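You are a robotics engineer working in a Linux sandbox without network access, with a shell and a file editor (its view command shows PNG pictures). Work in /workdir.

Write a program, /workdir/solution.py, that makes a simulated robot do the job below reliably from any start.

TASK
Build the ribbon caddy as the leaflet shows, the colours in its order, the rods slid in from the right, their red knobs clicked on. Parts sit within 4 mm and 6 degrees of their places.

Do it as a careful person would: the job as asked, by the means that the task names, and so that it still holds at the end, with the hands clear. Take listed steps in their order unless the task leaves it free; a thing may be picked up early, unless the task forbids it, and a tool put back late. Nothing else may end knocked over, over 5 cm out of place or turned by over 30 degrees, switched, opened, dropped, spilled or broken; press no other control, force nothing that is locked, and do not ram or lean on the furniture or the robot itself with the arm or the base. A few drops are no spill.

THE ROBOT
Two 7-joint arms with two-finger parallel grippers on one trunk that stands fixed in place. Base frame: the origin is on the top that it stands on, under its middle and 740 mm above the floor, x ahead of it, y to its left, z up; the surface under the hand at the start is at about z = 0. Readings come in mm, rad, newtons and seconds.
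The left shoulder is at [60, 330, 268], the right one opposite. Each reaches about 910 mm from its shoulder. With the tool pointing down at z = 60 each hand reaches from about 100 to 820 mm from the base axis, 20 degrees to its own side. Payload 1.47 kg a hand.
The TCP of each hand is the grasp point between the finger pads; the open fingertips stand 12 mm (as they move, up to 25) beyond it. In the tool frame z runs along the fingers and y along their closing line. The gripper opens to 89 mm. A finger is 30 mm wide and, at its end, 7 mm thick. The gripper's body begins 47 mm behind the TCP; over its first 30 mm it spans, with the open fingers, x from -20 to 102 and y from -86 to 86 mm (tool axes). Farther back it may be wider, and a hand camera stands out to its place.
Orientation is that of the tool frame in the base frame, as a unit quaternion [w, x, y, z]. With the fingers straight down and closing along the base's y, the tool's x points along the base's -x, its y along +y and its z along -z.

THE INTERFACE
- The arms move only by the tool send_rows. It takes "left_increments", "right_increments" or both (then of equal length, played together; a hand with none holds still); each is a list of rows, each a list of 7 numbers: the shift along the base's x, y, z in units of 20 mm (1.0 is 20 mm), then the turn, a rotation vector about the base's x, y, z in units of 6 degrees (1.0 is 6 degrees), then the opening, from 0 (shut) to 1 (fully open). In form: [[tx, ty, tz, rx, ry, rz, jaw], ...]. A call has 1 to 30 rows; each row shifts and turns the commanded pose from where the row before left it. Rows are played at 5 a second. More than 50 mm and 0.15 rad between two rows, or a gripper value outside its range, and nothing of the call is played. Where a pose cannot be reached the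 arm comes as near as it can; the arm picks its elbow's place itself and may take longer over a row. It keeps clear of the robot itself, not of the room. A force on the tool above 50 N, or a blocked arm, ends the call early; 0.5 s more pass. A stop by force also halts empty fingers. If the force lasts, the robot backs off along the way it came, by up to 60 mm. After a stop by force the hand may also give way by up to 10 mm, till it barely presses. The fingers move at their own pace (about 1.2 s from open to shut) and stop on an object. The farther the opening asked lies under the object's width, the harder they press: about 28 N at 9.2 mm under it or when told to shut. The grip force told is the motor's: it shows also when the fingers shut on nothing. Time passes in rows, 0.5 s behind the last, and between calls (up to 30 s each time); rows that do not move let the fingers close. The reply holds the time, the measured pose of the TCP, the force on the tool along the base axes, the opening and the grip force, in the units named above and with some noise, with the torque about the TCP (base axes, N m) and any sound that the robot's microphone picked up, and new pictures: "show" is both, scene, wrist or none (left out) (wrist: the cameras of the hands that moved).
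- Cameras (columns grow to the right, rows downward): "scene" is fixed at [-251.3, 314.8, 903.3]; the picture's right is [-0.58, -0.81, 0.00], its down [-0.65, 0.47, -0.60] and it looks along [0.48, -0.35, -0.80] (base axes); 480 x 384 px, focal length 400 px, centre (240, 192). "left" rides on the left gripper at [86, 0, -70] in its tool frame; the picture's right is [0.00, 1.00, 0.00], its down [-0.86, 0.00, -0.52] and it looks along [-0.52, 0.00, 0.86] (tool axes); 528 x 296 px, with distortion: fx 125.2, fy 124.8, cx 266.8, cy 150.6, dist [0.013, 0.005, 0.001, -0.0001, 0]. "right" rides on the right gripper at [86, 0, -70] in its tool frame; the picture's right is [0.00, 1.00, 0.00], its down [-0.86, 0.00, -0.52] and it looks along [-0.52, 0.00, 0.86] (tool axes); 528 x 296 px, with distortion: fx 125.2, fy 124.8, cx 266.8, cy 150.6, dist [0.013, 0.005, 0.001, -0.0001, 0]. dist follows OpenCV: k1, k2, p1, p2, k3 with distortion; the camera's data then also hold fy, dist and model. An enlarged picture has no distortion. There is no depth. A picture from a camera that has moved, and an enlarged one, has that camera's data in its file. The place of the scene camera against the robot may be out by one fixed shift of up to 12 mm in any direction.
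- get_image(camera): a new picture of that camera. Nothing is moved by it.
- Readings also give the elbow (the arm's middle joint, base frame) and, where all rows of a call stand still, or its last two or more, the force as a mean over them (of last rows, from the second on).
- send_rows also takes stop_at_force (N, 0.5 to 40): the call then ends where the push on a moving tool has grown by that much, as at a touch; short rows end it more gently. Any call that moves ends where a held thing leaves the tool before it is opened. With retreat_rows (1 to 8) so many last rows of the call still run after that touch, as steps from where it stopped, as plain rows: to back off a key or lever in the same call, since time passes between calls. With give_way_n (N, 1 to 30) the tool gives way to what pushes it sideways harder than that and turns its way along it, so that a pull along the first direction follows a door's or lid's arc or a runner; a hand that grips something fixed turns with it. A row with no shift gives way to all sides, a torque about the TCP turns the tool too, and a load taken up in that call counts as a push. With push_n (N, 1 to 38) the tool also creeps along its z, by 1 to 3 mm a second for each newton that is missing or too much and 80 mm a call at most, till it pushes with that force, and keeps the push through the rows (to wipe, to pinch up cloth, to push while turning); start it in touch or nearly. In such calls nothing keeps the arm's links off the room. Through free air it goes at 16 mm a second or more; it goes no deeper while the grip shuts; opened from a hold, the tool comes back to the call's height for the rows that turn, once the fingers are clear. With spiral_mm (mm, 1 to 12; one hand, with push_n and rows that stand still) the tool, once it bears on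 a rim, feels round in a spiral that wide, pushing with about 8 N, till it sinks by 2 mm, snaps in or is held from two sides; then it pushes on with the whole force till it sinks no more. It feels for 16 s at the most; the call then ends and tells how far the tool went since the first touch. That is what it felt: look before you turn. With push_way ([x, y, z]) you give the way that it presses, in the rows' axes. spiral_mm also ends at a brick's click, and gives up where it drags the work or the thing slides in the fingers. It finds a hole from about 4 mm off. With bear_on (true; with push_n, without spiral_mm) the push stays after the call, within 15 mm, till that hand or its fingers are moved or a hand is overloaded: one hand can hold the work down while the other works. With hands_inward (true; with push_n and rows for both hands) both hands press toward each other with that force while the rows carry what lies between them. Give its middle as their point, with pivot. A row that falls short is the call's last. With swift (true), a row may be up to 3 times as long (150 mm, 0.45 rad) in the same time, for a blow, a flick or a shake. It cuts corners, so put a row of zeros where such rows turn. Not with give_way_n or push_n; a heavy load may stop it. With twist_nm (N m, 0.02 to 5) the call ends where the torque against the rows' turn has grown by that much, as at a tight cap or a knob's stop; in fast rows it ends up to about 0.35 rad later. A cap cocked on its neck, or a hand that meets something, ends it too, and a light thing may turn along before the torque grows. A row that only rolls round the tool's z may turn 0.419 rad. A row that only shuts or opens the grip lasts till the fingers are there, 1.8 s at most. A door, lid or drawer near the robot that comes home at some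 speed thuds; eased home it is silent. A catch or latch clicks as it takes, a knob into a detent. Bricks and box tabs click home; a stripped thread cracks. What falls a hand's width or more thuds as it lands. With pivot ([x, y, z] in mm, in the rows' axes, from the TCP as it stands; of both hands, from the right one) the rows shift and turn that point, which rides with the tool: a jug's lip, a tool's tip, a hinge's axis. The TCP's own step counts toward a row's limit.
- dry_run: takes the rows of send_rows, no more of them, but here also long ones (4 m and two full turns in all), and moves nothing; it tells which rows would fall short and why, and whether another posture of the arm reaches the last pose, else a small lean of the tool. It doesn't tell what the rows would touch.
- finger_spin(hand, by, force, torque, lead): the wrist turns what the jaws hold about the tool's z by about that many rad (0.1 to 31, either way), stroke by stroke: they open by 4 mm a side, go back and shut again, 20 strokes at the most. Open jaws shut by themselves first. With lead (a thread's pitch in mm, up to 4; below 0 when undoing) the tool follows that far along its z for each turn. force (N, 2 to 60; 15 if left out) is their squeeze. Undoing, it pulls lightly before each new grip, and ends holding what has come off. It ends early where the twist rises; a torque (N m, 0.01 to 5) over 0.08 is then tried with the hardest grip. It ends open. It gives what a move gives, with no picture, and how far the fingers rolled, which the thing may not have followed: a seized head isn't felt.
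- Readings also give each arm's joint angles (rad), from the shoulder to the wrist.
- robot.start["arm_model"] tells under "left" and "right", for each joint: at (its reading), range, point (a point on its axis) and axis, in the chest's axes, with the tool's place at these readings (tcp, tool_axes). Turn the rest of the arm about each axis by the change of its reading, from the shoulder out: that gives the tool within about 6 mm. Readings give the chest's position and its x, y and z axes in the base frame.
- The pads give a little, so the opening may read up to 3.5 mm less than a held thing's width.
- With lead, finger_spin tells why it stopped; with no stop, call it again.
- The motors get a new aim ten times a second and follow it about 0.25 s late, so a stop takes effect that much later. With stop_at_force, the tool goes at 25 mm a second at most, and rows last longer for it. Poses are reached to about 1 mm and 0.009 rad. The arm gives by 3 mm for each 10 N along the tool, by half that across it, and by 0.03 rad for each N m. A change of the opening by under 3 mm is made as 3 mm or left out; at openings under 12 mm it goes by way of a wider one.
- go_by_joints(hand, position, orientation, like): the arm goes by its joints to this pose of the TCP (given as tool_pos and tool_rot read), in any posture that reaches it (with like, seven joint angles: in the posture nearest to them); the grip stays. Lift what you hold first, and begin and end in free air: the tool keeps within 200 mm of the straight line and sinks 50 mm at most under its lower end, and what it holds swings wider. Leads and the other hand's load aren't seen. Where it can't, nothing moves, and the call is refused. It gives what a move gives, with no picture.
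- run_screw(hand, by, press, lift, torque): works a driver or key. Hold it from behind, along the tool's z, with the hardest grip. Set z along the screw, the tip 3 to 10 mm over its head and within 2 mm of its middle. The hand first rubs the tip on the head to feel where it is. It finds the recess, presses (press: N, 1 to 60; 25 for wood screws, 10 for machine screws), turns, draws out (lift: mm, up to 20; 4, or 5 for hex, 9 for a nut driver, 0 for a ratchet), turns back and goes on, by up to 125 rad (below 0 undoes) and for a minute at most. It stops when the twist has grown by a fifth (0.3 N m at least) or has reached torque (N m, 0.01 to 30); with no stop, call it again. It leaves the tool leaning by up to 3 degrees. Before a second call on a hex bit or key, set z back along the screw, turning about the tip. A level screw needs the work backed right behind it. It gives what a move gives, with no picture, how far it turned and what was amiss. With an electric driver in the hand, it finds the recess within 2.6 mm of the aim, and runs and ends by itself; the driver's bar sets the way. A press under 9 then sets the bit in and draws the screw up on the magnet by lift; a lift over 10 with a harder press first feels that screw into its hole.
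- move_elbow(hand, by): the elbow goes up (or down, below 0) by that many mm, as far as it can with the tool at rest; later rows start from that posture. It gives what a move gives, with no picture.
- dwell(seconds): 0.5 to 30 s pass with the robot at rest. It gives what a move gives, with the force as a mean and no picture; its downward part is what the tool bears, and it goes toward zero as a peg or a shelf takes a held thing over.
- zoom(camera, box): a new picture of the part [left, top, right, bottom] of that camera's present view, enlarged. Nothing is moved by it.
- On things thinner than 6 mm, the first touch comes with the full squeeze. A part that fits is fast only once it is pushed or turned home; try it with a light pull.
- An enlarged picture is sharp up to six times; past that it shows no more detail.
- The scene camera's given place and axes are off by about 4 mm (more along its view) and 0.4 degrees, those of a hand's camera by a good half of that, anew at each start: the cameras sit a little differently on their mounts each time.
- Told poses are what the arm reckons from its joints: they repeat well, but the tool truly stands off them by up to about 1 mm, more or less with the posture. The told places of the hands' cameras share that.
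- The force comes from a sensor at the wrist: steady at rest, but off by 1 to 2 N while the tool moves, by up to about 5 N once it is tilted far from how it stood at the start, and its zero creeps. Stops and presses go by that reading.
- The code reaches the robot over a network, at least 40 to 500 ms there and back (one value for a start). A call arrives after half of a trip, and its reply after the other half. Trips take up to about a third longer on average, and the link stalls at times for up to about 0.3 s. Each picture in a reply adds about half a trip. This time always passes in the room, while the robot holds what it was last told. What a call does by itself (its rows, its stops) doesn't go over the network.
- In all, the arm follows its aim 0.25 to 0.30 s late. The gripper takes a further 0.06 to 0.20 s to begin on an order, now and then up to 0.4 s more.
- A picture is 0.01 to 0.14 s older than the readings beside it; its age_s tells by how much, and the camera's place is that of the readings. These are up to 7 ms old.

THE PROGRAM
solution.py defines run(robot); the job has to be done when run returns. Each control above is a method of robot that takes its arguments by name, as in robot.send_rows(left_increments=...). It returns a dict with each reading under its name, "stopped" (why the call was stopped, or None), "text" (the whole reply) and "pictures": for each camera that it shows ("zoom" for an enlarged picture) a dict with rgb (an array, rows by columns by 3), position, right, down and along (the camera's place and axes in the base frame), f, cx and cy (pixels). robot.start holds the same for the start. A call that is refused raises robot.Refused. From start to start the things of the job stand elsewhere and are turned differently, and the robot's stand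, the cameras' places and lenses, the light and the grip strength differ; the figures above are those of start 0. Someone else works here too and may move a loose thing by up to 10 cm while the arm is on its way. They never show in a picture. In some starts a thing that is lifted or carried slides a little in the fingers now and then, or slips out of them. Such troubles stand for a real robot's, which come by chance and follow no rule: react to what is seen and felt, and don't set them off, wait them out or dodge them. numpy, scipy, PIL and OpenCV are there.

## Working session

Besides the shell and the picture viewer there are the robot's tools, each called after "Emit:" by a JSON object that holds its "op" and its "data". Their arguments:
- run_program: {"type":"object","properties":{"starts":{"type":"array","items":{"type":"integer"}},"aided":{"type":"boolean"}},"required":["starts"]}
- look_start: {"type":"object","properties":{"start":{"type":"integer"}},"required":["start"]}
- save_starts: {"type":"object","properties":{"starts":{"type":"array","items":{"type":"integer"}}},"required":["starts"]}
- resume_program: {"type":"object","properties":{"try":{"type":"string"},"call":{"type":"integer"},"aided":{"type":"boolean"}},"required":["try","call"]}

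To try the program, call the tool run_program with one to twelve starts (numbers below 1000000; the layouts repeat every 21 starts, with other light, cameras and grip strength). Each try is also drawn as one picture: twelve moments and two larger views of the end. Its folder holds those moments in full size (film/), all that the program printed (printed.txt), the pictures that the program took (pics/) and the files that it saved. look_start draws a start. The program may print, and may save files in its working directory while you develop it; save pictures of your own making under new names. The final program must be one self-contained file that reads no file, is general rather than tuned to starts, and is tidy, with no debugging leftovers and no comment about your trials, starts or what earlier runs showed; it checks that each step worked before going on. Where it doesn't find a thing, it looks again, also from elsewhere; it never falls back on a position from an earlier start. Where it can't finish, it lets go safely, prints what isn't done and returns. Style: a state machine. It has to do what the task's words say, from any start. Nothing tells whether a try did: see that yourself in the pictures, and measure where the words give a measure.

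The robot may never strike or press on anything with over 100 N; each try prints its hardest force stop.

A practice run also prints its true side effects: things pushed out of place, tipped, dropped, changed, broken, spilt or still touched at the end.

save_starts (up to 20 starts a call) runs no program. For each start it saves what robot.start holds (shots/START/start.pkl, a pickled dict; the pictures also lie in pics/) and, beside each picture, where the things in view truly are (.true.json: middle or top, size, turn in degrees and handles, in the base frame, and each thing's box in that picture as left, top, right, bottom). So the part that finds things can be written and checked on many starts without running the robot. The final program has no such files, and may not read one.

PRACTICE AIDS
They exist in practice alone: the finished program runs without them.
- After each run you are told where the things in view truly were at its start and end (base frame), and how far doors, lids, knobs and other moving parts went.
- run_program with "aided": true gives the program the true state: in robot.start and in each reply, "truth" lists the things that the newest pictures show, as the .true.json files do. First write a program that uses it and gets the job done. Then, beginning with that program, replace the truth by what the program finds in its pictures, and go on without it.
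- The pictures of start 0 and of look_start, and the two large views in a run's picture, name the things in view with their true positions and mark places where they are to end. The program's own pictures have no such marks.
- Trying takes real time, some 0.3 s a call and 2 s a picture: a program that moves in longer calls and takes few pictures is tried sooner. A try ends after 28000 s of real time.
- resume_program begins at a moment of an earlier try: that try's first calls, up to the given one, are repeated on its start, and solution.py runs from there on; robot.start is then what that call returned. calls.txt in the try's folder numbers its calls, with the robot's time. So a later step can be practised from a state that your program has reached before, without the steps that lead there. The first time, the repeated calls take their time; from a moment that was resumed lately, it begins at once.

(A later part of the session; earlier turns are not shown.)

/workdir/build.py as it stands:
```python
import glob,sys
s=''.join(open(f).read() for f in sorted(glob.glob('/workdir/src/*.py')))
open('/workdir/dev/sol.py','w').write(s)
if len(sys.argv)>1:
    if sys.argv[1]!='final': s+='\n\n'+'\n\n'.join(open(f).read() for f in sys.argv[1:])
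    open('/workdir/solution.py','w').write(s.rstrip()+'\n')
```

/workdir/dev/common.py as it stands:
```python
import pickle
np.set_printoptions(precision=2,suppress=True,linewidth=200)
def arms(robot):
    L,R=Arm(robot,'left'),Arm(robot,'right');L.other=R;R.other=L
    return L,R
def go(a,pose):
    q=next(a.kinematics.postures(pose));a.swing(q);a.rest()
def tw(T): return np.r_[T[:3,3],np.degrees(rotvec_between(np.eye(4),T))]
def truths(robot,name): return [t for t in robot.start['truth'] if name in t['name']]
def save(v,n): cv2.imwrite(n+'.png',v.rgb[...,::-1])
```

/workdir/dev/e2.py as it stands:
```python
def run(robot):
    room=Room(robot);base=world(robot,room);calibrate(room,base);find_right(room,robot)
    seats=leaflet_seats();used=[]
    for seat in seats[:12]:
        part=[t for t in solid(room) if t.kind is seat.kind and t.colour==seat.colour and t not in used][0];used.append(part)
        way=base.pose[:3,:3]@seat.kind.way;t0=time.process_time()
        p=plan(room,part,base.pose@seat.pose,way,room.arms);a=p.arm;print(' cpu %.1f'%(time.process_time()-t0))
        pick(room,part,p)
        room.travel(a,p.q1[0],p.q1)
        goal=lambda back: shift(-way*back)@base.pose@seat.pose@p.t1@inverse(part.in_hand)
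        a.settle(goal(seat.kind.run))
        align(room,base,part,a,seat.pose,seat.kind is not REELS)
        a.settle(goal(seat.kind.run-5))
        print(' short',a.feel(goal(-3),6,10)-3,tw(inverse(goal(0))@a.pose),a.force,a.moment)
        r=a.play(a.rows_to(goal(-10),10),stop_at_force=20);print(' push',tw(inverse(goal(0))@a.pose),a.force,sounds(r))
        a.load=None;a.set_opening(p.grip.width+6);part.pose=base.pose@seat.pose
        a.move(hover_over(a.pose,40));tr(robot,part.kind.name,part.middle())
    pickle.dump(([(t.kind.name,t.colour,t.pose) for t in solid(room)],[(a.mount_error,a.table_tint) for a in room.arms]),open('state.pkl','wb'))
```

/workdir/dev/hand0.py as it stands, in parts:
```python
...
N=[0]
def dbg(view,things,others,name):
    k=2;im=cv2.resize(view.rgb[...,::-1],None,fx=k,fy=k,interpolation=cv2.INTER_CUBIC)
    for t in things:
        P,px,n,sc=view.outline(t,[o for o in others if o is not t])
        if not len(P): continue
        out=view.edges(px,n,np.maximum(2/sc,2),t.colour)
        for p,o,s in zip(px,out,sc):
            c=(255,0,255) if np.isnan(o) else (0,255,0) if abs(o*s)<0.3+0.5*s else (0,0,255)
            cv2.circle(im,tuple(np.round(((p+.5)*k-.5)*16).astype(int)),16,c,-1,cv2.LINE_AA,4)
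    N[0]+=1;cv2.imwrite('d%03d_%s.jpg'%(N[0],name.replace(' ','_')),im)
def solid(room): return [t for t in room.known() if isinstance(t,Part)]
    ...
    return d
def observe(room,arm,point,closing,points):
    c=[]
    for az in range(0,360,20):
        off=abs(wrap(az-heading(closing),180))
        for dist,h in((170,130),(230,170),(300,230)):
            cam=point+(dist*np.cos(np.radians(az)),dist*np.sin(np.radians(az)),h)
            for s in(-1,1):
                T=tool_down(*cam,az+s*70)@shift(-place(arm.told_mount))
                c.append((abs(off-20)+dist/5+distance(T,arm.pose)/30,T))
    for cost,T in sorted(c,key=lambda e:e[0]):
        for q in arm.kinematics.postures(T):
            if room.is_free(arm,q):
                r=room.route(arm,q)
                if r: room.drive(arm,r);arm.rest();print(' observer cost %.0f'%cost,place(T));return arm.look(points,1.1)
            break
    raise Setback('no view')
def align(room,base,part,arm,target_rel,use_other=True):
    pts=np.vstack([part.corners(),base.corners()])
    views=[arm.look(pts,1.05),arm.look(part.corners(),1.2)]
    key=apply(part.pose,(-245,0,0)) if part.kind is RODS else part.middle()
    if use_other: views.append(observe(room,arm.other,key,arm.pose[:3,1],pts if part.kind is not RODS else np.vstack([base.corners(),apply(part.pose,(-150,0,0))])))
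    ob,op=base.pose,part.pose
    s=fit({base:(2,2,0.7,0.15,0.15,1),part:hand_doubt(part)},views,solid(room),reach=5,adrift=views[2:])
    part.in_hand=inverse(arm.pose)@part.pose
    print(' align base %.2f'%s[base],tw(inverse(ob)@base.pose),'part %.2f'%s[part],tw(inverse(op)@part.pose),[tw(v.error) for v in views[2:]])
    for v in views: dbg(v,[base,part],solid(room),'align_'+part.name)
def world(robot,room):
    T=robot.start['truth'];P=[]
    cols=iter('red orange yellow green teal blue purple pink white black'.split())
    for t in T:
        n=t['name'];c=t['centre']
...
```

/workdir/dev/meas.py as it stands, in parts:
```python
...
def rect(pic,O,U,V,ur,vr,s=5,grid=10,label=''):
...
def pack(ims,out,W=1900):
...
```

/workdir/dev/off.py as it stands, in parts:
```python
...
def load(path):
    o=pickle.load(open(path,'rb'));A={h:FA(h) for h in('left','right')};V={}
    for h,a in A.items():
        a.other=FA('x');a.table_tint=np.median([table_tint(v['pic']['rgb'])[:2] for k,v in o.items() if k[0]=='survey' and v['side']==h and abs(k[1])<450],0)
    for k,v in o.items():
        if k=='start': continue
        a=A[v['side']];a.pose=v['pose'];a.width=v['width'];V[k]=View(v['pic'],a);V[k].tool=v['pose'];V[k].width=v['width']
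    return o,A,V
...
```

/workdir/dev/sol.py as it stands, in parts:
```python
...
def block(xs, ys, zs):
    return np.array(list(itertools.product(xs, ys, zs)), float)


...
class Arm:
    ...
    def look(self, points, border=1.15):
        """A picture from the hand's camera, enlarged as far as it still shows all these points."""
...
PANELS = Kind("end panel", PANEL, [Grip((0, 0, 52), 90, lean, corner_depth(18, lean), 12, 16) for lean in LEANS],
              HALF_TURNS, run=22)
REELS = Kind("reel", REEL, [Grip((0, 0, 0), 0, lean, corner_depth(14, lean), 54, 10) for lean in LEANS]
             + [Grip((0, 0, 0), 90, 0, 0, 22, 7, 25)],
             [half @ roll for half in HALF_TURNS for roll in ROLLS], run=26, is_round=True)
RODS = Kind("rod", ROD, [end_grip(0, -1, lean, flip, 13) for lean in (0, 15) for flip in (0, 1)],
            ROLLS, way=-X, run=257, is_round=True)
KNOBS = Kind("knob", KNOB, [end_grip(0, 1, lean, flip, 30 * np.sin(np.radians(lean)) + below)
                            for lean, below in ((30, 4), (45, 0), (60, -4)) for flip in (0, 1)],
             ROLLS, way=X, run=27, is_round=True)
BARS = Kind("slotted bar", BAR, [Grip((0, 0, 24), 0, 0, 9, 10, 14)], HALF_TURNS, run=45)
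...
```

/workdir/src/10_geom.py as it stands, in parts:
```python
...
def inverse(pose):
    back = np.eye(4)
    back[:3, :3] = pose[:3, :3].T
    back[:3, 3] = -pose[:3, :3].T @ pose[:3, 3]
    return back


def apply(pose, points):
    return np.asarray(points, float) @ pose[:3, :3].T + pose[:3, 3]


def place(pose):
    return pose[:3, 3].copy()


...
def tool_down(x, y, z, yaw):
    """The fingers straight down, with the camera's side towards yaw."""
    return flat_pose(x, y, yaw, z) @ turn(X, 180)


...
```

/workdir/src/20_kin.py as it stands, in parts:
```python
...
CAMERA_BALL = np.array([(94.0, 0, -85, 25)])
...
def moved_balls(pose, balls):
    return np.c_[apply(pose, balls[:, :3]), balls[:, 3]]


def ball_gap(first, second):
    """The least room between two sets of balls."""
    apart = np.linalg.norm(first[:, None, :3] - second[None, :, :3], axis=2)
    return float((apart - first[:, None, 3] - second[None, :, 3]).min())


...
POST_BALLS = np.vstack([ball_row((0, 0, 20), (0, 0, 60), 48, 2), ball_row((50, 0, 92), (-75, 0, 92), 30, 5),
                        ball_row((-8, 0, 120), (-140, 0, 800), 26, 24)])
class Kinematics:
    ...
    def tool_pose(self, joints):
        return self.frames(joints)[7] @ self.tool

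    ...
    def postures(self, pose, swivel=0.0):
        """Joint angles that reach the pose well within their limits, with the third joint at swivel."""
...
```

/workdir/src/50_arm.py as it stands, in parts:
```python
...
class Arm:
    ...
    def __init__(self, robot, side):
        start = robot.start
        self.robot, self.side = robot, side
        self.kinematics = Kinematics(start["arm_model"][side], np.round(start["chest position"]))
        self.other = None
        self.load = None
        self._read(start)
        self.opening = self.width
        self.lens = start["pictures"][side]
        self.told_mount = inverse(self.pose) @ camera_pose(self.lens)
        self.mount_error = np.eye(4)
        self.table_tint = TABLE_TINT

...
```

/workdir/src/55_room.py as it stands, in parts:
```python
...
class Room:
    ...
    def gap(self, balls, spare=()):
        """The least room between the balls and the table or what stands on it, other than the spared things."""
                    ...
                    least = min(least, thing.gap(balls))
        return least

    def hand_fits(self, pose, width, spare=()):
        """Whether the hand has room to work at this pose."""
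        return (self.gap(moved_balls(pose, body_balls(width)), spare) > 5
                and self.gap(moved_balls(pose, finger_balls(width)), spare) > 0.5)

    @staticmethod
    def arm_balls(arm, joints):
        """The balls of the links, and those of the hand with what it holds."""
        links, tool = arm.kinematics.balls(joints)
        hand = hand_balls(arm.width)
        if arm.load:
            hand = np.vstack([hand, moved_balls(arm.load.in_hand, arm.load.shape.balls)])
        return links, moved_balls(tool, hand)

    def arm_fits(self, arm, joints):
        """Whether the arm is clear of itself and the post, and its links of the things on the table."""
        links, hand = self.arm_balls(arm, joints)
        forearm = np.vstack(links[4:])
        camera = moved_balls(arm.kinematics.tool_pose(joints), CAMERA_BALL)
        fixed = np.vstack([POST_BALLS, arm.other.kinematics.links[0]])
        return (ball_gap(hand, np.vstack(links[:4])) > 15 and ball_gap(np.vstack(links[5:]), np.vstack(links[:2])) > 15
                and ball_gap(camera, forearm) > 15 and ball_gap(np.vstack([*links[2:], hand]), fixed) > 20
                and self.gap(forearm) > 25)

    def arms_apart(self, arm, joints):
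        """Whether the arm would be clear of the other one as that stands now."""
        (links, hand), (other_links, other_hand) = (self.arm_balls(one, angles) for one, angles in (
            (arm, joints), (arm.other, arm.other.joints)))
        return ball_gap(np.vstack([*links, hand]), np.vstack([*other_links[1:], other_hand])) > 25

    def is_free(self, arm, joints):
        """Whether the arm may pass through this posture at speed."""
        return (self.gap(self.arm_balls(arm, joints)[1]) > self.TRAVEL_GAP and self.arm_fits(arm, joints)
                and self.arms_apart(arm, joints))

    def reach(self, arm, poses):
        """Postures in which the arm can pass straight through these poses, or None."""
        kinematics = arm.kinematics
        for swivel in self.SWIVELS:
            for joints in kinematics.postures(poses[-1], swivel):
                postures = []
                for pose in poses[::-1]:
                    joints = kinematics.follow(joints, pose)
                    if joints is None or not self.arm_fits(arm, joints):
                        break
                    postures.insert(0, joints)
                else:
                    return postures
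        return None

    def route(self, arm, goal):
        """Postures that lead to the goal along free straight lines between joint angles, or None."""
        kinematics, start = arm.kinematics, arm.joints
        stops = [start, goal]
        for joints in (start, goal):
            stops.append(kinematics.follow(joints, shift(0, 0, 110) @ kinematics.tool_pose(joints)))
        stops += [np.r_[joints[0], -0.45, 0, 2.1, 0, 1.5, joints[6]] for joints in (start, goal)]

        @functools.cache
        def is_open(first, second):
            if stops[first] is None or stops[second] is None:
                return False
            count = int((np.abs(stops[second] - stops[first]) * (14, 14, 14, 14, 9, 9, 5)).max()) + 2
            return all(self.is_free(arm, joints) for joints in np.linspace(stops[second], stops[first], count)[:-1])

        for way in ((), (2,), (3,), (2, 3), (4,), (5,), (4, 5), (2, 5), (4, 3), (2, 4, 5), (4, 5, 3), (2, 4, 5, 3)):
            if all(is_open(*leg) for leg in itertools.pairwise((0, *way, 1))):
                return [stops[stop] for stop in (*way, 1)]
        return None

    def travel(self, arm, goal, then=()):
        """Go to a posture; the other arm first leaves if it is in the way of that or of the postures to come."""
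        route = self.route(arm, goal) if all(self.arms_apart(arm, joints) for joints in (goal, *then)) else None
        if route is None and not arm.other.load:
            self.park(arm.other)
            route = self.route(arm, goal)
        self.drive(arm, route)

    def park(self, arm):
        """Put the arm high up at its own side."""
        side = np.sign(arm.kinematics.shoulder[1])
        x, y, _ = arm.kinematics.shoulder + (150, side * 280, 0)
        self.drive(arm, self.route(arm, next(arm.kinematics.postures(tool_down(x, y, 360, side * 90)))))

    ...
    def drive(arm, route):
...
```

View /tmp/a.png

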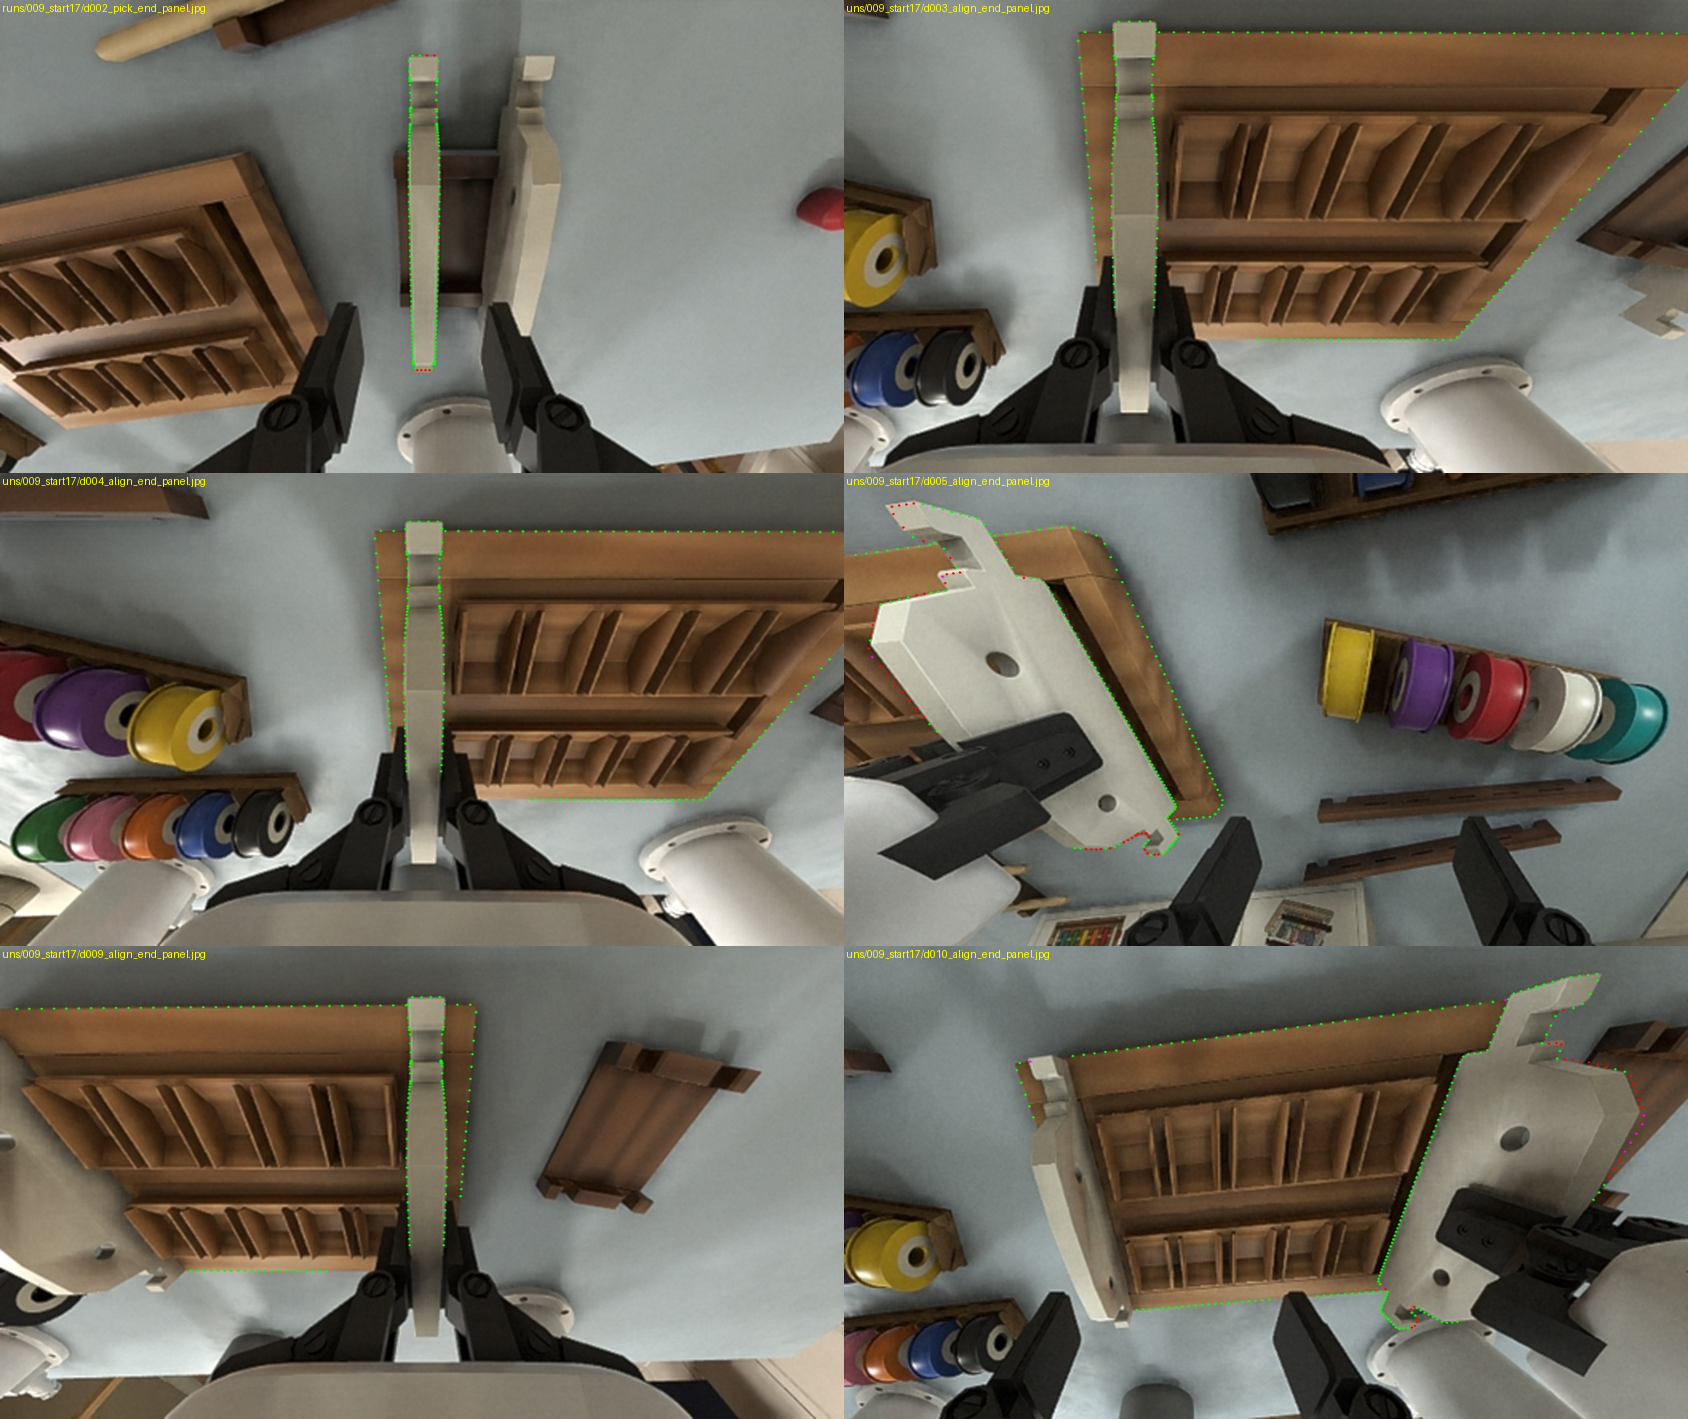

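```bash
cd /workdir && python3 - <<'E'
s=open('src/55_room.py').read()
a=s.index('    def arm_fits');b=s.index('    def reach')
s=s[:a]+'''    def own_slack(self, arm, joints):
        """The room to spare between the arm and itself, the post and the things on the table."""
        links, hand = self.arm_balls(arm, joints)
        forearm = np.vstack(links[4:])
        camera = moved_balls(arm.kinematics.tool_pose(joints), CAMERA_BALL)
        fixed = np.vstack([POST_BALLS, arm.other.kinematics.links[0]])
        return min(ball_gap(hand, np.vstack(links[:4])) - 15, ball_gap(np.vstack(links[5:]), np.vstack(links[:2])) - 15,
                   ball_gap(camera, forearm) - 15, ball_gap(np.vstack([*links[2:], hand]), fixed) - 20,
                   self.gap(forearm) - 25)

    def mutual_slack(self, arm, joints, other_joints):
        """The room to spare between the two arms."""
        links, hand = self.arm_balls(arm, joints)
        other_links, other_hand = self.arm_balls(arm.other, other_joints)
        return ball_gap(np.vstack([*links[1:], hand]), np.vstack([*other_links[1:], other_hand])) - 25

    def slack(self, arm, joints):
        """The room to spare all round, were the arm to pass through this posture at speed."""
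        return min(self.gap(self.arm_balls(arm, joints)[1]) - self.TRAVEL_GAP, self.own_slack(arm, joints),
                   self.mutual_slack(arm, joints, arm.other.joints))

'''+s[b:]
s=s.replace('not self.arm_fits(arm, joints)','self.own_slack(arm, joints) < 0')
s=s.replace('''
        @functools.cache''','''        least = min(0.0, self.slack(arm, start) - 3)

        @functools.cache''').replace('return all(self.is_free(arm, joints) for joints in np.linspace(stops[second], stops[first], count)[:-1])','''return all(self.slack(arm, joints) > least for joints in np.linspace(stops[second], stops[first], count))''')
s=s.replace('''        route = self.route(arm, goal) if all(self.arms_apart(arm, joints) for joints in (goal, *then)) else None
''','''        apart = all(self.mutual_slack(arm, joints, arm.other.joints) > 0 for joints in (goal, *then))
        route = self.route(arm, goal) if apart else None
''')
open('src/55_room.py','w').write(s)
s=open('dev/hand0.py').read()
s=s.replace('if room.is_free(arm,q):','if room.slack(arm,q)>0 and all(room.mutual_slack(arm,q,o)>0 for o in then):').replace('def observe(room,arm,point,closing,points):','def observe(room,arm,point,closing,points,then=()):').replace('def align(room,base,part,arm,target_rel,','def align(room,base,part,arm,then,').replace('(-150,0,0))])))','(-150,0,0))]),then))')
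s=s.replace('''    N[0]+=1;''','''    pickle.dump(dict(rgb=view.rgb,camera=view.camera,f=view.focal,c=view.centre,things=[(t.name,t.colour,t.pose) for t in things],all=[(t.name,t.colour,t.pose) for t in others],grippers=[g.pose for g in view.grippers],tint=view.arm.table_tint),open('d%03d.pkl'%(N[0]+1),'wb'))
    N[0]+=1;''')
s=s.replace('''    for v in views: dbg(v,[base,part],solid(room),'align_'+part.name)
''','''    for v in views: dbg(v,[base,part],solid(room),'align_'+part.name)
    if use_other:
        for c in {PANELS:[(0,-75,30),(0,75,30),(0,0,50),(0,45,45),(0,-45,45)],RODS:[(-235,0,0),(0,0,0)],KNOBS:[(-8,0,0),(20,0,0)],BARS:[(-109,0,10),(109,0,10),(0,0,30)],REELS:[(0,0,0)]}[part.kind]:
            v=arm.other.look(apply(part.pose,c)+block((-18,18),(-18,18),(-18,18)));v.error=views[2].error;dbg(v,[base,part],solid(room),'detail_'+part.name)
''')
open('dev/hand0.py','w').write(s)
s=open('dev/e2.py').read()
s=s.replace('align(room,base,part,a,seat.pose,seat.kind is not REELS)','align(room,base,part,a,p.q1,seat.kind is not REELS or seat.colour=="blue")').replace('seats[:12]','seats[:14]').replace("goal(-3),6,10)","goal(-3),6,10 if seat.kind is not RODS else 25)")
open('dev/e2.py','w').write(s)
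E
python3 build.py dev/common.py dev/hand0.py dev/e2.py
```

```text
(no output)
```

Emit:
{"op": "run_program", "data": {"starts": [17], "aided": true}}

```text
start 17: the program crashed; ended at 172 s after 125 calls; force stops 0; side effects: none; picture: runs/010_start17/film.png
truly, at the start (base frame, mm): caddy base middle [286.0, -133.0, 20.0], turned -94.0 degrees; end panel middle [294.0, -355.0, 40.0], turned -15.0 degrees; slotted bar middle [418.0, 209.0, 12.0], turned -94.0 degrees; end panel middle [282.0, -402.0, 40.0], turned -15.0 degrees; slotted bar middle [483.0, 172.0, 12.0], turned 95.0 degrees; satin ribbon reel middle [324.0, 214.0, 31.0], turned 160.0 degrees; satin ribbon reel middle [193.0, 209.0, 31.0], turned 178.0 degrees; satin ribbon reel middle [294.0, 131.0, 31.0], turned 160.0 degrees; satin ribbon reel middle [196.0, 297.0, 31.0], turned 178.0 degrees; satin ribbon reel middle [354.0, 297.0, 31.0], turned 160.0 degrees; satin ribbon reel middle [191.0, 165.0, 31.0], turned 178.0 degrees; satin ribbon reel middle [309.0, 173.0, 31.0], turned 160.0 degrees; satin ribbon reel middle [194.0, 253.0, 31.0], turned 178.0 degrees; satin ribbon reel middle [339.0, 255.0, 31.0], turned 160.0 degrees; satin ribbon reel middle [189.0, 121.0, 31.0], turned 178.0 degrees; reel rod middle [426.0, -370.0, 17.0], turned 180.0 degrees
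truly, at the end (base frame, mm): caddy base middle [286.0, -133.0, 20.0], turned -94.0 degrees; end panel middle [294.0, -24.0, 46.0], turned -4.0 degrees; slotted bar middle [418.0, 209.0, 12.0], turned -94.0 degrees; end panel middle [278.0, -242.0, 46.0], turned -4.0 degrees; slotted bar middle [483.0, 172.0, 12.0], turned 95.0 degrees; satin ribbon reel middle [324.0, 214.0, 31.0], turned 160.0 degrees; satin ribbon reel middle [193.0, 209.0, 31.0], turned 178.0 degrees; satin ribbon reel middle [294.0, 131.0, 31.0], turned 160.0 degrees; satin ribbon reel middle [196.0, 297.0, 31.0], turned 178.0 degrees; satin ribbon reel middle [354.0, 297.0, 31.0], turned 160.0 degrees; satin ribbon reel middle [191.0, 165.0, 31.0], turned 178.0 degrees; satin ribbon reel middle [309.0, 173.0, 31.0], turned 160.0 degrees; satin ribbon reel middle [194.0, 253.0, 31.0], turned 178.0 degrees; satin ribbon reel middle [339.0, 255.0, 31.0], turned 160.0 degrees; satin ribbon reel middle [189.0, 121.0, 31.0], turned 178.0 degrees; reel rod middle [426.0, -370.0, 17.0], turned 180.0 degrees
10.97]
plan end panel right grip 0 1 0 cost 23 [-0.11 -0.52  0.    3.05 -0.    0.61  0.16] [ 0.92  0.01  0.    2.55 -0.    0.58  0.99]
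 cpu 0.1
 look 1.00 [-0.34  0.52  0.21 -0.    0.   -0.09]
 look 1.00 [ 0.05  0.19  0.11 -0.    0.    0.02]
 down True -0.11255529083166126 [ 0.16  0.06  0.11 -0.42  0.29 -0.01]
 grip 12.0 [-0.3 -0.5 -0.1] [ 0.02 -0.06  0.02]
 observer cost 67 [238.43 128.63 126.91]
 align base 0.99 [ 0.07 -0.22  0.3   0.06 -0.04 -0.03] part 0.97 [ 0.2   0.37  0.59  0.17 -0.61  0.07] [array([-0.55,  0.22, -0.8 , -0.03, -0.01,  0.01])]
 short 0.48452842475609126 [-0.15 -0.17 -0.49 -0.01  0.27 -0.28] [-0.1 -0.5  0.8] [0.04 0.03 0.02]
 push [ 0.01 -0.69 -0.48 -0.36  0.17 -0.28] [ 0.1 -0.4  0.4] {}
 truth [294.0, -24.0, 46.0] -4.0 0 [12.0, 80.0] believed [293.93 -24.12  46.22]
plan end panel right grip 0 1 0 cost 32 [-0.31 -0.53  0.    3.06 -0.    0.61 -0.05] [ 0.39 -0.55  0.    3.05 -0.    0.64  0.47]
 cpu 0.1
 look 1.00 [-0.74 -0.27  0.2  -0.    0.   -0.06]
 look 0.99 [ 0.06 -0.02 -0.02 -0.    0.   -0.05]
 down True 0.23058332541451046 [-0.82  0.77 -0.22  0.21 -0.14 -0.06]
 grip 12.0 [ 0.  -0.7  0.4] [ 0.09 -0.01  0.01]
 observer cost 56 [222.08 -88.16 127.58]
 align base 1.00 [-0.29  0.24 -0.02  0.02 -0.02  0.04] part 0.97 [ 0.33  0.45  0.52  0.18  0.11 -0.07] [array([-0.51, -0.07, -0.79, -0.01,  0.01, -0.02])]
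 short 0.3961785031214 [ 0.38 -0.26 -0.41 -0.28  0.14 -0.17] [-0.9 -0.6  0.8] [ 0.08 -0.1   0.02]
 push [ 0.57 -0.38 -0.41 -0.39  0.15 -0.17] [-1.4 -1.   1.7] {}
 truth [278.0, -242.0, 46.0] -4.0 0 [12.0, 80.0] believed [ 277.32 -241.18   46.39]
plan blue reel right grip 0 24 24 cost 12 [ 1.31  0.42  0.    2.07  0.    0.64 -0.22] [ 0.79  0.03  0.    2.56 -0.    0.55 -0.7 ]
 cpu 0.1
Traceback (most recent call last):
  File "solution.py", line 1161, in run
    pick(room,part,p)
    ~~~~^^^^^^^^^^^^^
  File "solution.py", line 1070, in pick
    a.set_opening(g.opening+20);room.travel(a,p.q0[0],p.q0);a.rest()
                                ~~~~~~~~~~~^^^^^^^^^^^^^^^^
  File "solution.py", line 910, in travel
    self.drive(arm, route)
    ~~~~~~~~~~^^^^^^^^^^^^
  File "solution.py", line 921, in drive
    raise Setback(f"there is no free way for the {arm.side} arm")
<run_path>.Setback: there is no free way for the right arm
```

```bash
cd /workdir && cut -c1-200 runs/010_start17/printed.txt | tail -n +28 | grep -v -e cpu -e down -e push
```

```text
plan blue reel right grip 0 24 24 cost 12 [ 1.31  0.42  0.    2.07  0.    0.64 -0.22] [ 0.79  0.03  0.    2.56 -0.    0.55 -0.7 ]
Traceback (most recent call last):
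  File "solution.py", line 1161, in run
    pick(room,part,p)
    ~~~~^^^^^^^^^^^^^
  File "solution.py", line 1070, in pick
    a.set_opening(g.opening+20);room.travel(a,p.q0[0],p.q0);a.rest()
                                ~~~~~~~~~~~^^^^^^^^^^^^^^^^
  File "solution.py", line 910, in travel
    self.drive(arm, route)
    ~~~~~~~~~~^^^^^^^^^^^^
  File "solution.py", line 921, in drive
    raise Setback(f"there is no free way for the {arm.side} arm")
<run_path>.Setback: there is no free way for the right arm
```

```bash
cd /workdir && head -5 runs/010_start17/calls.txt; tail -12 runs/010_start17/calls.txt; python3 - <<'E'
s=open('src/55_room.py').read()
s=s.replace('''                    if joints is None or self.own_slack(arm, joints) < 0:
''','''                    if joints is None or min(self.own_slack(arm, joints),
                                             self.mutual_slack(arm, joints, arm.other.parked)) < 3:
''')
a=s.index('    def park');b=s.index('    @staticmethod\n    def drive')
s=s[:a]+'''    def park(self, arm):
        self.drive(arm, self.route(arm, arm.parked))

'''+s[b:]
open('src/55_room.py','w').write(s)
s=open('src/50_arm.py').read()
s=s.replace('''        self.other = None
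''','''        self.outward = np.sign(self.kinematics.shoulder[1])
        x, y, _ = self.kinematics.shoulder + (150, self.outward * 280, 0)
        self.parked = next(self.kinematics.postures(tool_down(x, y, 360, self.outward * 90)))
        self.other = None
''')
open('src/50_arm.py','w').write(s)
E
python3 build.py dev/common.py dev/hand0.py dev/e2.py
cat > dev/rv.py <<'E'
import sys; sys.path.insert(0,'/workdir/dev')
from off import *
def pk(f):
    d=pickle.load(open(f,'rb'));C=d['camera'];d['pic']=dict(rgb=d['rgb'],position=C[:3,3],right=C[:3,0],down=C[:3,1],along=C[:3,2],f=d['f'],cx=d['c'][0]+.5,cy=d['c'][1]+.5);return d
E
cat > /tmp/t3.py <<'E'
import sys; sys.path.insert(0,'dev')
from rv import *
ims=[]
for n,ur,vr in((6,(-100,-50),(0,70)),(7,(50,100),(0,70)),(9,(10,80),(20,72)),(10,(-80,-10),(20,72)),(16,(-100,-50),(0,70)),(17,(50,100),(0,70)),(19,(10,80),(20,72)),(20,(-80,-10),(20,72))):
    d=pk('runs/010_start17/d%03d.pkl'%n);P=d['things'][1][2];s=np.sign(apply(inverse(P),place(d['camera']))[0])
    ims.append(meas.rect(d['pic'],apply(P,(6*s,0,0)),P[:3,1],P[:3,2],ur,vr,7,5))
meas.pack(ims,'/tmp/a.png',1750)
E
python3 /tmp/t3.py
```

```text
1 6.2 s go_by_joints
2 7.3 s dwell
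3 7.4 s zoom
4 10.0 s go_by_joints
5 11.1 s dwell
114 153.8 s send_rows
115 155.0 s send_rows
116 156.2 s send_rows
117 159.2 s send_rows
118 161.0 s send_rows
119 162.6 s send_rows
120 164.4 s send_rows
121 164.5 s get_image
122 166.8 s send_rows
123 168.1 s go_by_joints
124 170.2 s go_by_joints
125 172.3 s go_by_joints
```

View /tmp/a.png

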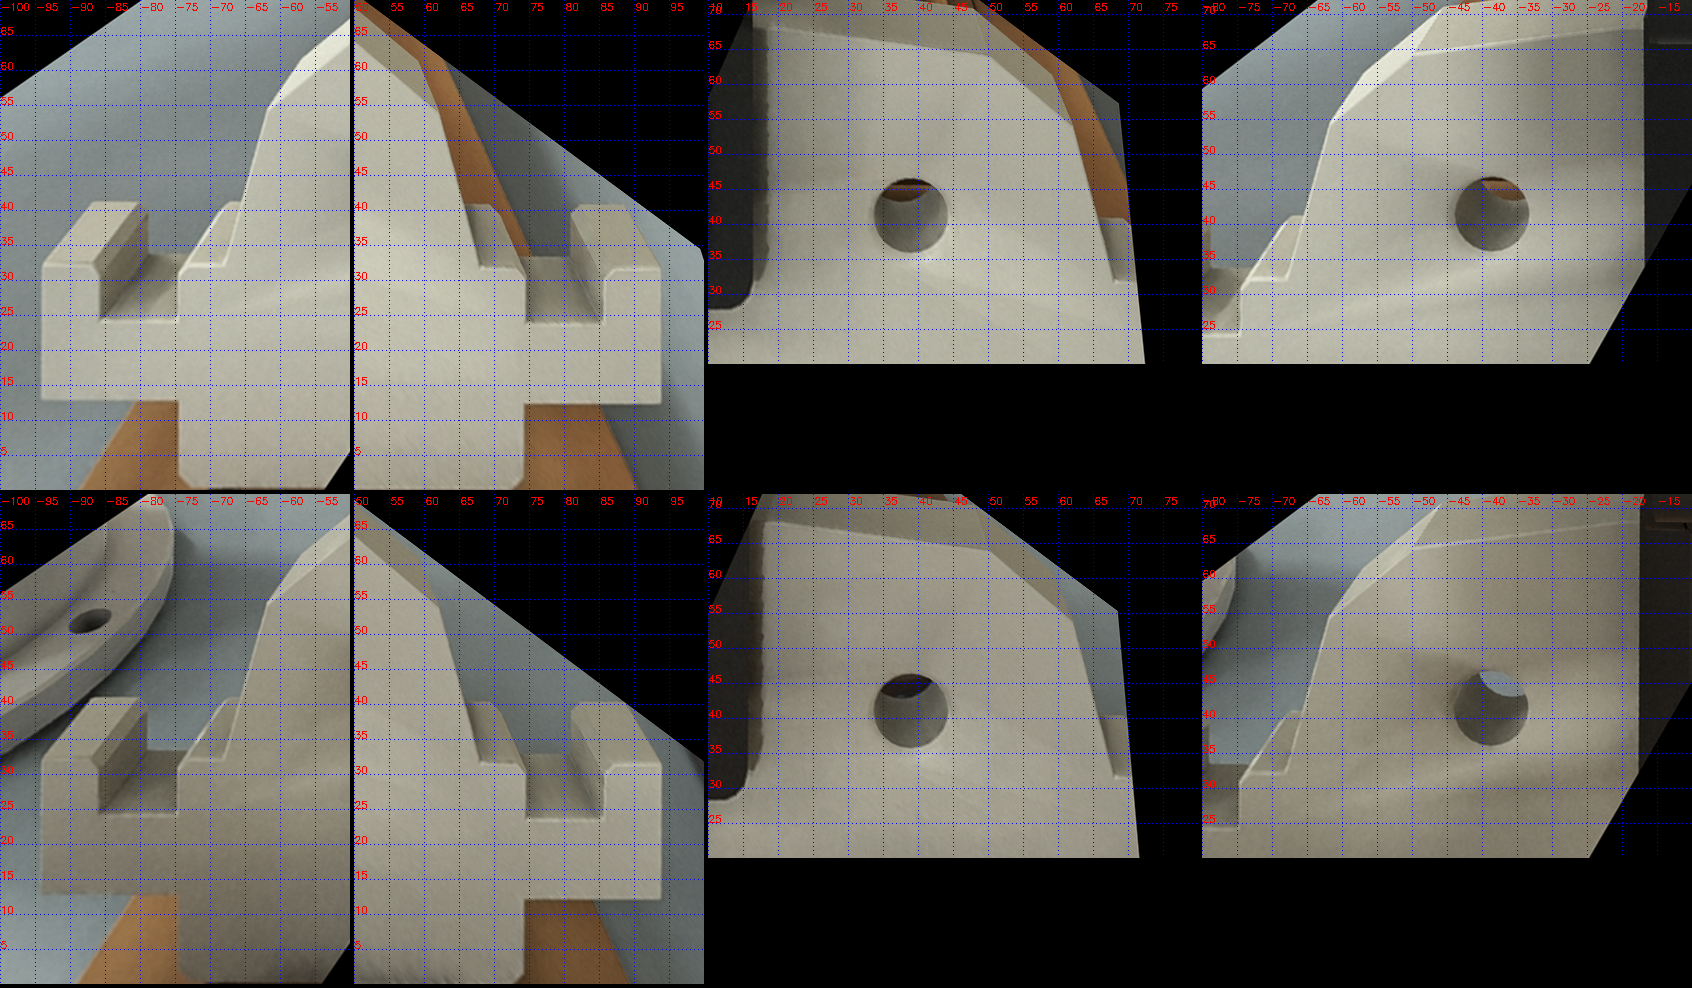

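Emit:
{"op": "run_program", "data": {"starts": [17], "aided": true}}

```text
start 17: the program crashed; ended at 278 s after 200 calls; force stops 0; side effects: none; picture: runs/011_start17/film.png
truly, at the start (base frame, mm): caddy base middle [286.0, -133.0, 20.0], turned -94.0 degrees; end panel middle [294.0, -355.0, 40.0], turned -15.0 degrees; slotted bar middle [418.0, 209.0, 12.0], turned -94.0 degrees; end panel middle [282.0, -402.0, 40.0], turned -15.0 degrees; slotted bar middle [483.0, 172.0, 12.0], turned 95.0 degrees; satin ribbon reel middle [324.0, 214.0, 31.0], turned 160.0 degrees; satin ribbon reel middle [193.0, 209.0, 31.0], turned 178.0 degrees; satin ribbon reel middle [294.0, 131.0, 31.0], turned 160.0 degrees; satin ribbon reel middle [196.0, 297.0, 31.0], turned 178.0 degrees; satin ribbon reel middle [354.0, 297.0, 31.0], turned 160.0 degrees; satin ribbon reel middle [191.0, 165.0, 31.0], turned 178.0 degrees; satin ribbon reel middle [309.0, 173.0, 31.0], turned 160.0 degrees; satin ribbon reel middle [194.0, 253.0, 31.0], turned 178.0 degrees; satin ribbon reel middle [339.0, 255.0, 31.0], turned 160.0 degrees; satin ribbon reel middle [189.0, 121.0, 31.0], turned 178.0 degrees; reel rod middle [426.0, -370.0, 17.0], turned 180.0 degrees
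truly, at the end (base frame, mm): caddy base middle [286.0, -133.0, 20.0], turned -94.0 degrees; end panel middle [294.0, -24.0, 46.0], turned -4.0 degrees; slotted bar middle [418.0, 209.0, 12.0], turned -94.0 degrees; end panel middle [277.0, -242.0, 46.0], turned -5.0 degrees; slotted bar middle [483.0, 172.0, 12.0], turned 95.0 degrees; satin ribbon reel middle [324.0, 214.0, 31.0], turned 160.0 degrees; satin ribbon reel middle [192.0, 209.0, 31.0], turned 178.0 degrees; satin ribbon reel middle [293.0, 131.0, 31.0], turned 160.0 degrees; satin ribbon reel middle [196.0, 297.0, 31.0], turned -178.0 degrees; satin ribbon reel middle [354.0, 297.0, 31.0], turned -20.0 degrees; satin ribbon reel middle [330.0, -61.0, 51.0], turned 178.0 degrees; satin ribbon reel middle [327.0, -99.0, 51.0], turned 175.0 degrees; satin ribbon reel middle [194.0, 253.0, 31.0], turned -179.0 degrees; satin ribbon reel middle [339.0, 256.0, 31.0], turned -20.0 degrees; satin ribbon reel middle [189.0, 121.0, 31.0], turned 178.0 degrees; reel rod middle [426.0, -370.0, 17.0], turned 180.0 degrees
.34]
 grip 12.0 [-0.3 -0.8  0.3] [ 0.05 -0.07  0.03]
 observer cost 56 [221.95 -89.23 126.56]
 align base 1.00 [ 0.11  0.07  0.48 -0.02 -0.02  0.03] part 0.96 [ 0.07 -0.25  0.42  0.43 -0.23 -0.11] [array([-0.11,  0.12, -0.63, -0.01,  0.01, -0.01])]
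 short 0.08123274189258556 [-0.57  0.49 -0.11  0.02  0.36 -0.07] [-0.9 -0.2  0.9] [ 0.06 -0.1  -0.01]
 push [ 0.01  0.24 -0.21  0.02  0.36 -0.18] [-0.3 -0.5  1. ] {}
 truth [277.0, -242.0, 46.0] -5.0 0 [12.0, 80.0] believed [ 277.3  -241.74   46.27]
plan blue reel right grip 0 0 0 cost 25 [1.31 0.42 0.   2.07 0.   0.64 2.92] [ 0.79  0.03  0.    2.57 -0.    0.55  2.44]
 cpu 0.2
 look 0.81 [-1.03 -0.17  0.22  0.   -0.   -0.16]
 look 0.90 [ 0.38  0.07  0.42 -0.   -0.    0.01]
 down True 0.6147590075278174 [ 0.05  0.01 -0.61 -0.16  0.   -0.04]
 grip 53.6 [-0.6 -0.3  0.6] [ 0.03 -0.09  0.01]
 observer cost 69 [168.7   83.99 177.64]
 align base 0.93 [-0.31 -0.52 -0.25 -0.   -0.02 -0.03] part 0.82 [-0.09 -0.4  -0.21 -0.    0.93  0.06] [array([ 0.33, -0.31,  0.05,  0.01,  0.02,  0.01])]
 short -0.5245792981011217 [-1.08 -0.83  0.55  0.23  0.09  0.31] [ 0.6 -1.4  5. ] [ 0.13 -0.07  0.01]
 push [-0.96 -0.64  0.35  0.22 -0.24 -0.1 ] [ 0.9 -0.5  1.7] {}
 truth [330.0, -61.0, 51.0] 177.0 90 [23.0, 80.0] believed [329.02 -59.88  51.99]
plan purple reel left grip 0 0 0 cost 9 [ 0.56 -0.16  0.    2.87  0.    0.43 -1.36] [ 1.01  0.36  0.    2.1  -0.    0.68 -0.63]
 cpu 0.1
 look 0.80 [-0.47 -0.31  0.26  0.   -0.    0.17]
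 look 0.90 [ 0.18 -0.15  0.33 -0.   -0.    0.07]
 down True -0.1365925866266092 [ 0.24 -0.02  0.14 -0.07  0.09  0.03]
 grip 53.6 [0.2 0.1 0.5] [-0.01  0.04  0.01]
 align base 1.00 [-0.   -0.18  0.04 -0.    0.03  0.03] part 0.88 [ 0.23 -0.48 -0.18 -0.    1.01  0.07] []
 short -0.5112285731993023 [-0.81 -0.87  0.44 -0.02  0.12 -0.16] [-0.3  0.2  0.8] [0.01 0.02 0.01]
 push [ 0.37 -0.96  1.06  0.14 -0.05 -0.16] [-3.8  6.9 17.4] {}
Traceback (most recent call last):
  File "solution.py", line 1171, in run
    a.move(hover_over(a.pose,40));tr(robot,part.kind.name,part.middle())
    ~~~~~~^^^^^^^^^^^^^^^^^^^^^^^
  File "solution.py", line 757, in move
    raise Setback(f"the {self.side} hand did not get there: {stopped or 'out of reach'}")
<run_path>.Setback: the left hand did not get there: out of reach
```

```bash
cd /workdir && cut -c1-200 runs/011_start17/printed.txt | tail -n +28 | grep -v -e cpu -e down -e push -e look| head -40
```

```text
plan blue reel right grip 0 0 0 cost 25 [1.31 0.42 0.   2.07 0.   0.64 2.92] [ 0.79  0.03  0.    2.57 -0.    0.55  2.44]
 grip 53.6 [-0.6 -0.3  0.6] [ 0.03 -0.09  0.01]
 observer cost 69 [168.7   83.99 177.64]
 align base 0.93 [-0.31 -0.52 -0.25 -0.   -0.02 -0.03] part 0.82 [-0.09 -0.4  -0.21 -0.    0.93  0.06] [array([ 0.33, -0.31,  0.05,  0.01,  0.02,  0.01])]
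 short -0.5245792981011217 [-1.08 -0.83  0.55  0.23  0.09  0.31] [ 0.6 -1.4  5. ] [ 0.13 -0.07  0.01]
 truth [330.0, -61.0, 51.0] 177.0 90 [23.0, 80.0] believed [329.02 -59.88  51.99]
plan purple reel left grip 0 0 0 cost 9 [ 0.56 -0.16  0.    2.87  0.    0.43 -1.36] [ 1.01  0.36  0.    2.1  -0.    0.68 -0.63]
 grip 53.6 [0.2 0.1 0.5] [-0.01  0.04  0.01]
 align base 1.00 [-0.   -0.18  0.04 -0.    0.03  0.03] part 0.88 [ 0.23 -0.48 -0.18 -0.    1.01  0.07] []
 short -0.5112285731993023 [-0.81 -0.87  0.44 -0.02  0.12 -0.16] [-0.3  0.2  0.8] [0.01 0.02 0.01]
Traceback (most recent call last):
  File "solution.py", line 1171, in run
    a.move(hover_over(a.pose,40));tr(robot,part.kind.name,part.middle())
    ~~~~~~^^^^^^^^^^^^^^^^^^^^^^^
  File "solution.py", line 757, in move
    raise Setback(f"the {self.side} hand did not get there: {stopped or 'out of reach'}")
<run_path>.Setback: the left hand did not get there: out of reach
```

```bash
cd /workdir && ls runs/011_start17/*.jpg | tail -12; cat > /tmp/t3.py <<'E'
import sys; sys.path.insert(0,'dev')
from rv import *
ims=[]
d=pk('runs/011_start17/d026.pkl');P=d['things'][1][2];s=np.sign(apply(inverse(P),place(d['camera']))[0])
ims.append(cv2.imread(glob.glob('runs/011_start17/d026*.jpg')[0])[:,200:900]);ims.append(cv2.imread(glob.glob('runs/011_start17/d030*.jpg')[0])[:,200:900]);ims.append(cv2.imread(glob.glob('runs/011_start17/d028*.jpg')[0])[:,300:750])
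d=pk('runs/011_start17/d030.pkl');P=d['things'][1][2];s=np.sign(apply(inverse(P),place(d['camera']))[0])
ims.append(meas.rect(d['pic'],apply(P,(11*s,0,0)),P[:3,1],P[:3,2],(-32,32),(-32,32),7,5))
d=pk('runs/011_start17/d023.pkl');P=d['things'][0][2]
ims.append(meas.rect(d['pic'],apply(P,(0,0,34)),P[:3,0],P[:3,1],(-100,40),(-75,75),3.5,10))
d=pk('runs/011_start17/d015.pkl');P=d['things'][0][2]
ims.append(meas.rect(d['pic'],apply(P,(0,0,34)),P[:3,0],P[:3,1],(-100,100),(-75,75),4,10))
meas.pack(ims,'/tmp/a.png',1900)
E
python3 /tmp/t3.py
```

```text
runs/011_start17/d019_detail_end_panel.jpg
runs/011_start17/d020_detail_end_panel.jpg
runs/011_start17/d021_pick_blue_reel.jpg
runs/011_start17/d022_pick_blue_reel.jpg
runs/011_start17/d023_align_blue_reel.jpg
runs/011_start17/d024_align_blue_reel.jpg
runs/011_start17/d025_align_blue_reel.jpg
runs/011_start17/d026_detail_blue_reel.jpg
runs/011_start17/d027_pick_purple_reel.jpg
runs/011_start17/d028_pick_purple_reel.jpg
runs/011_start17/d029_align_purple_reel.jpg
runs/011_start17/d030_align_purple_reel.jpg
```

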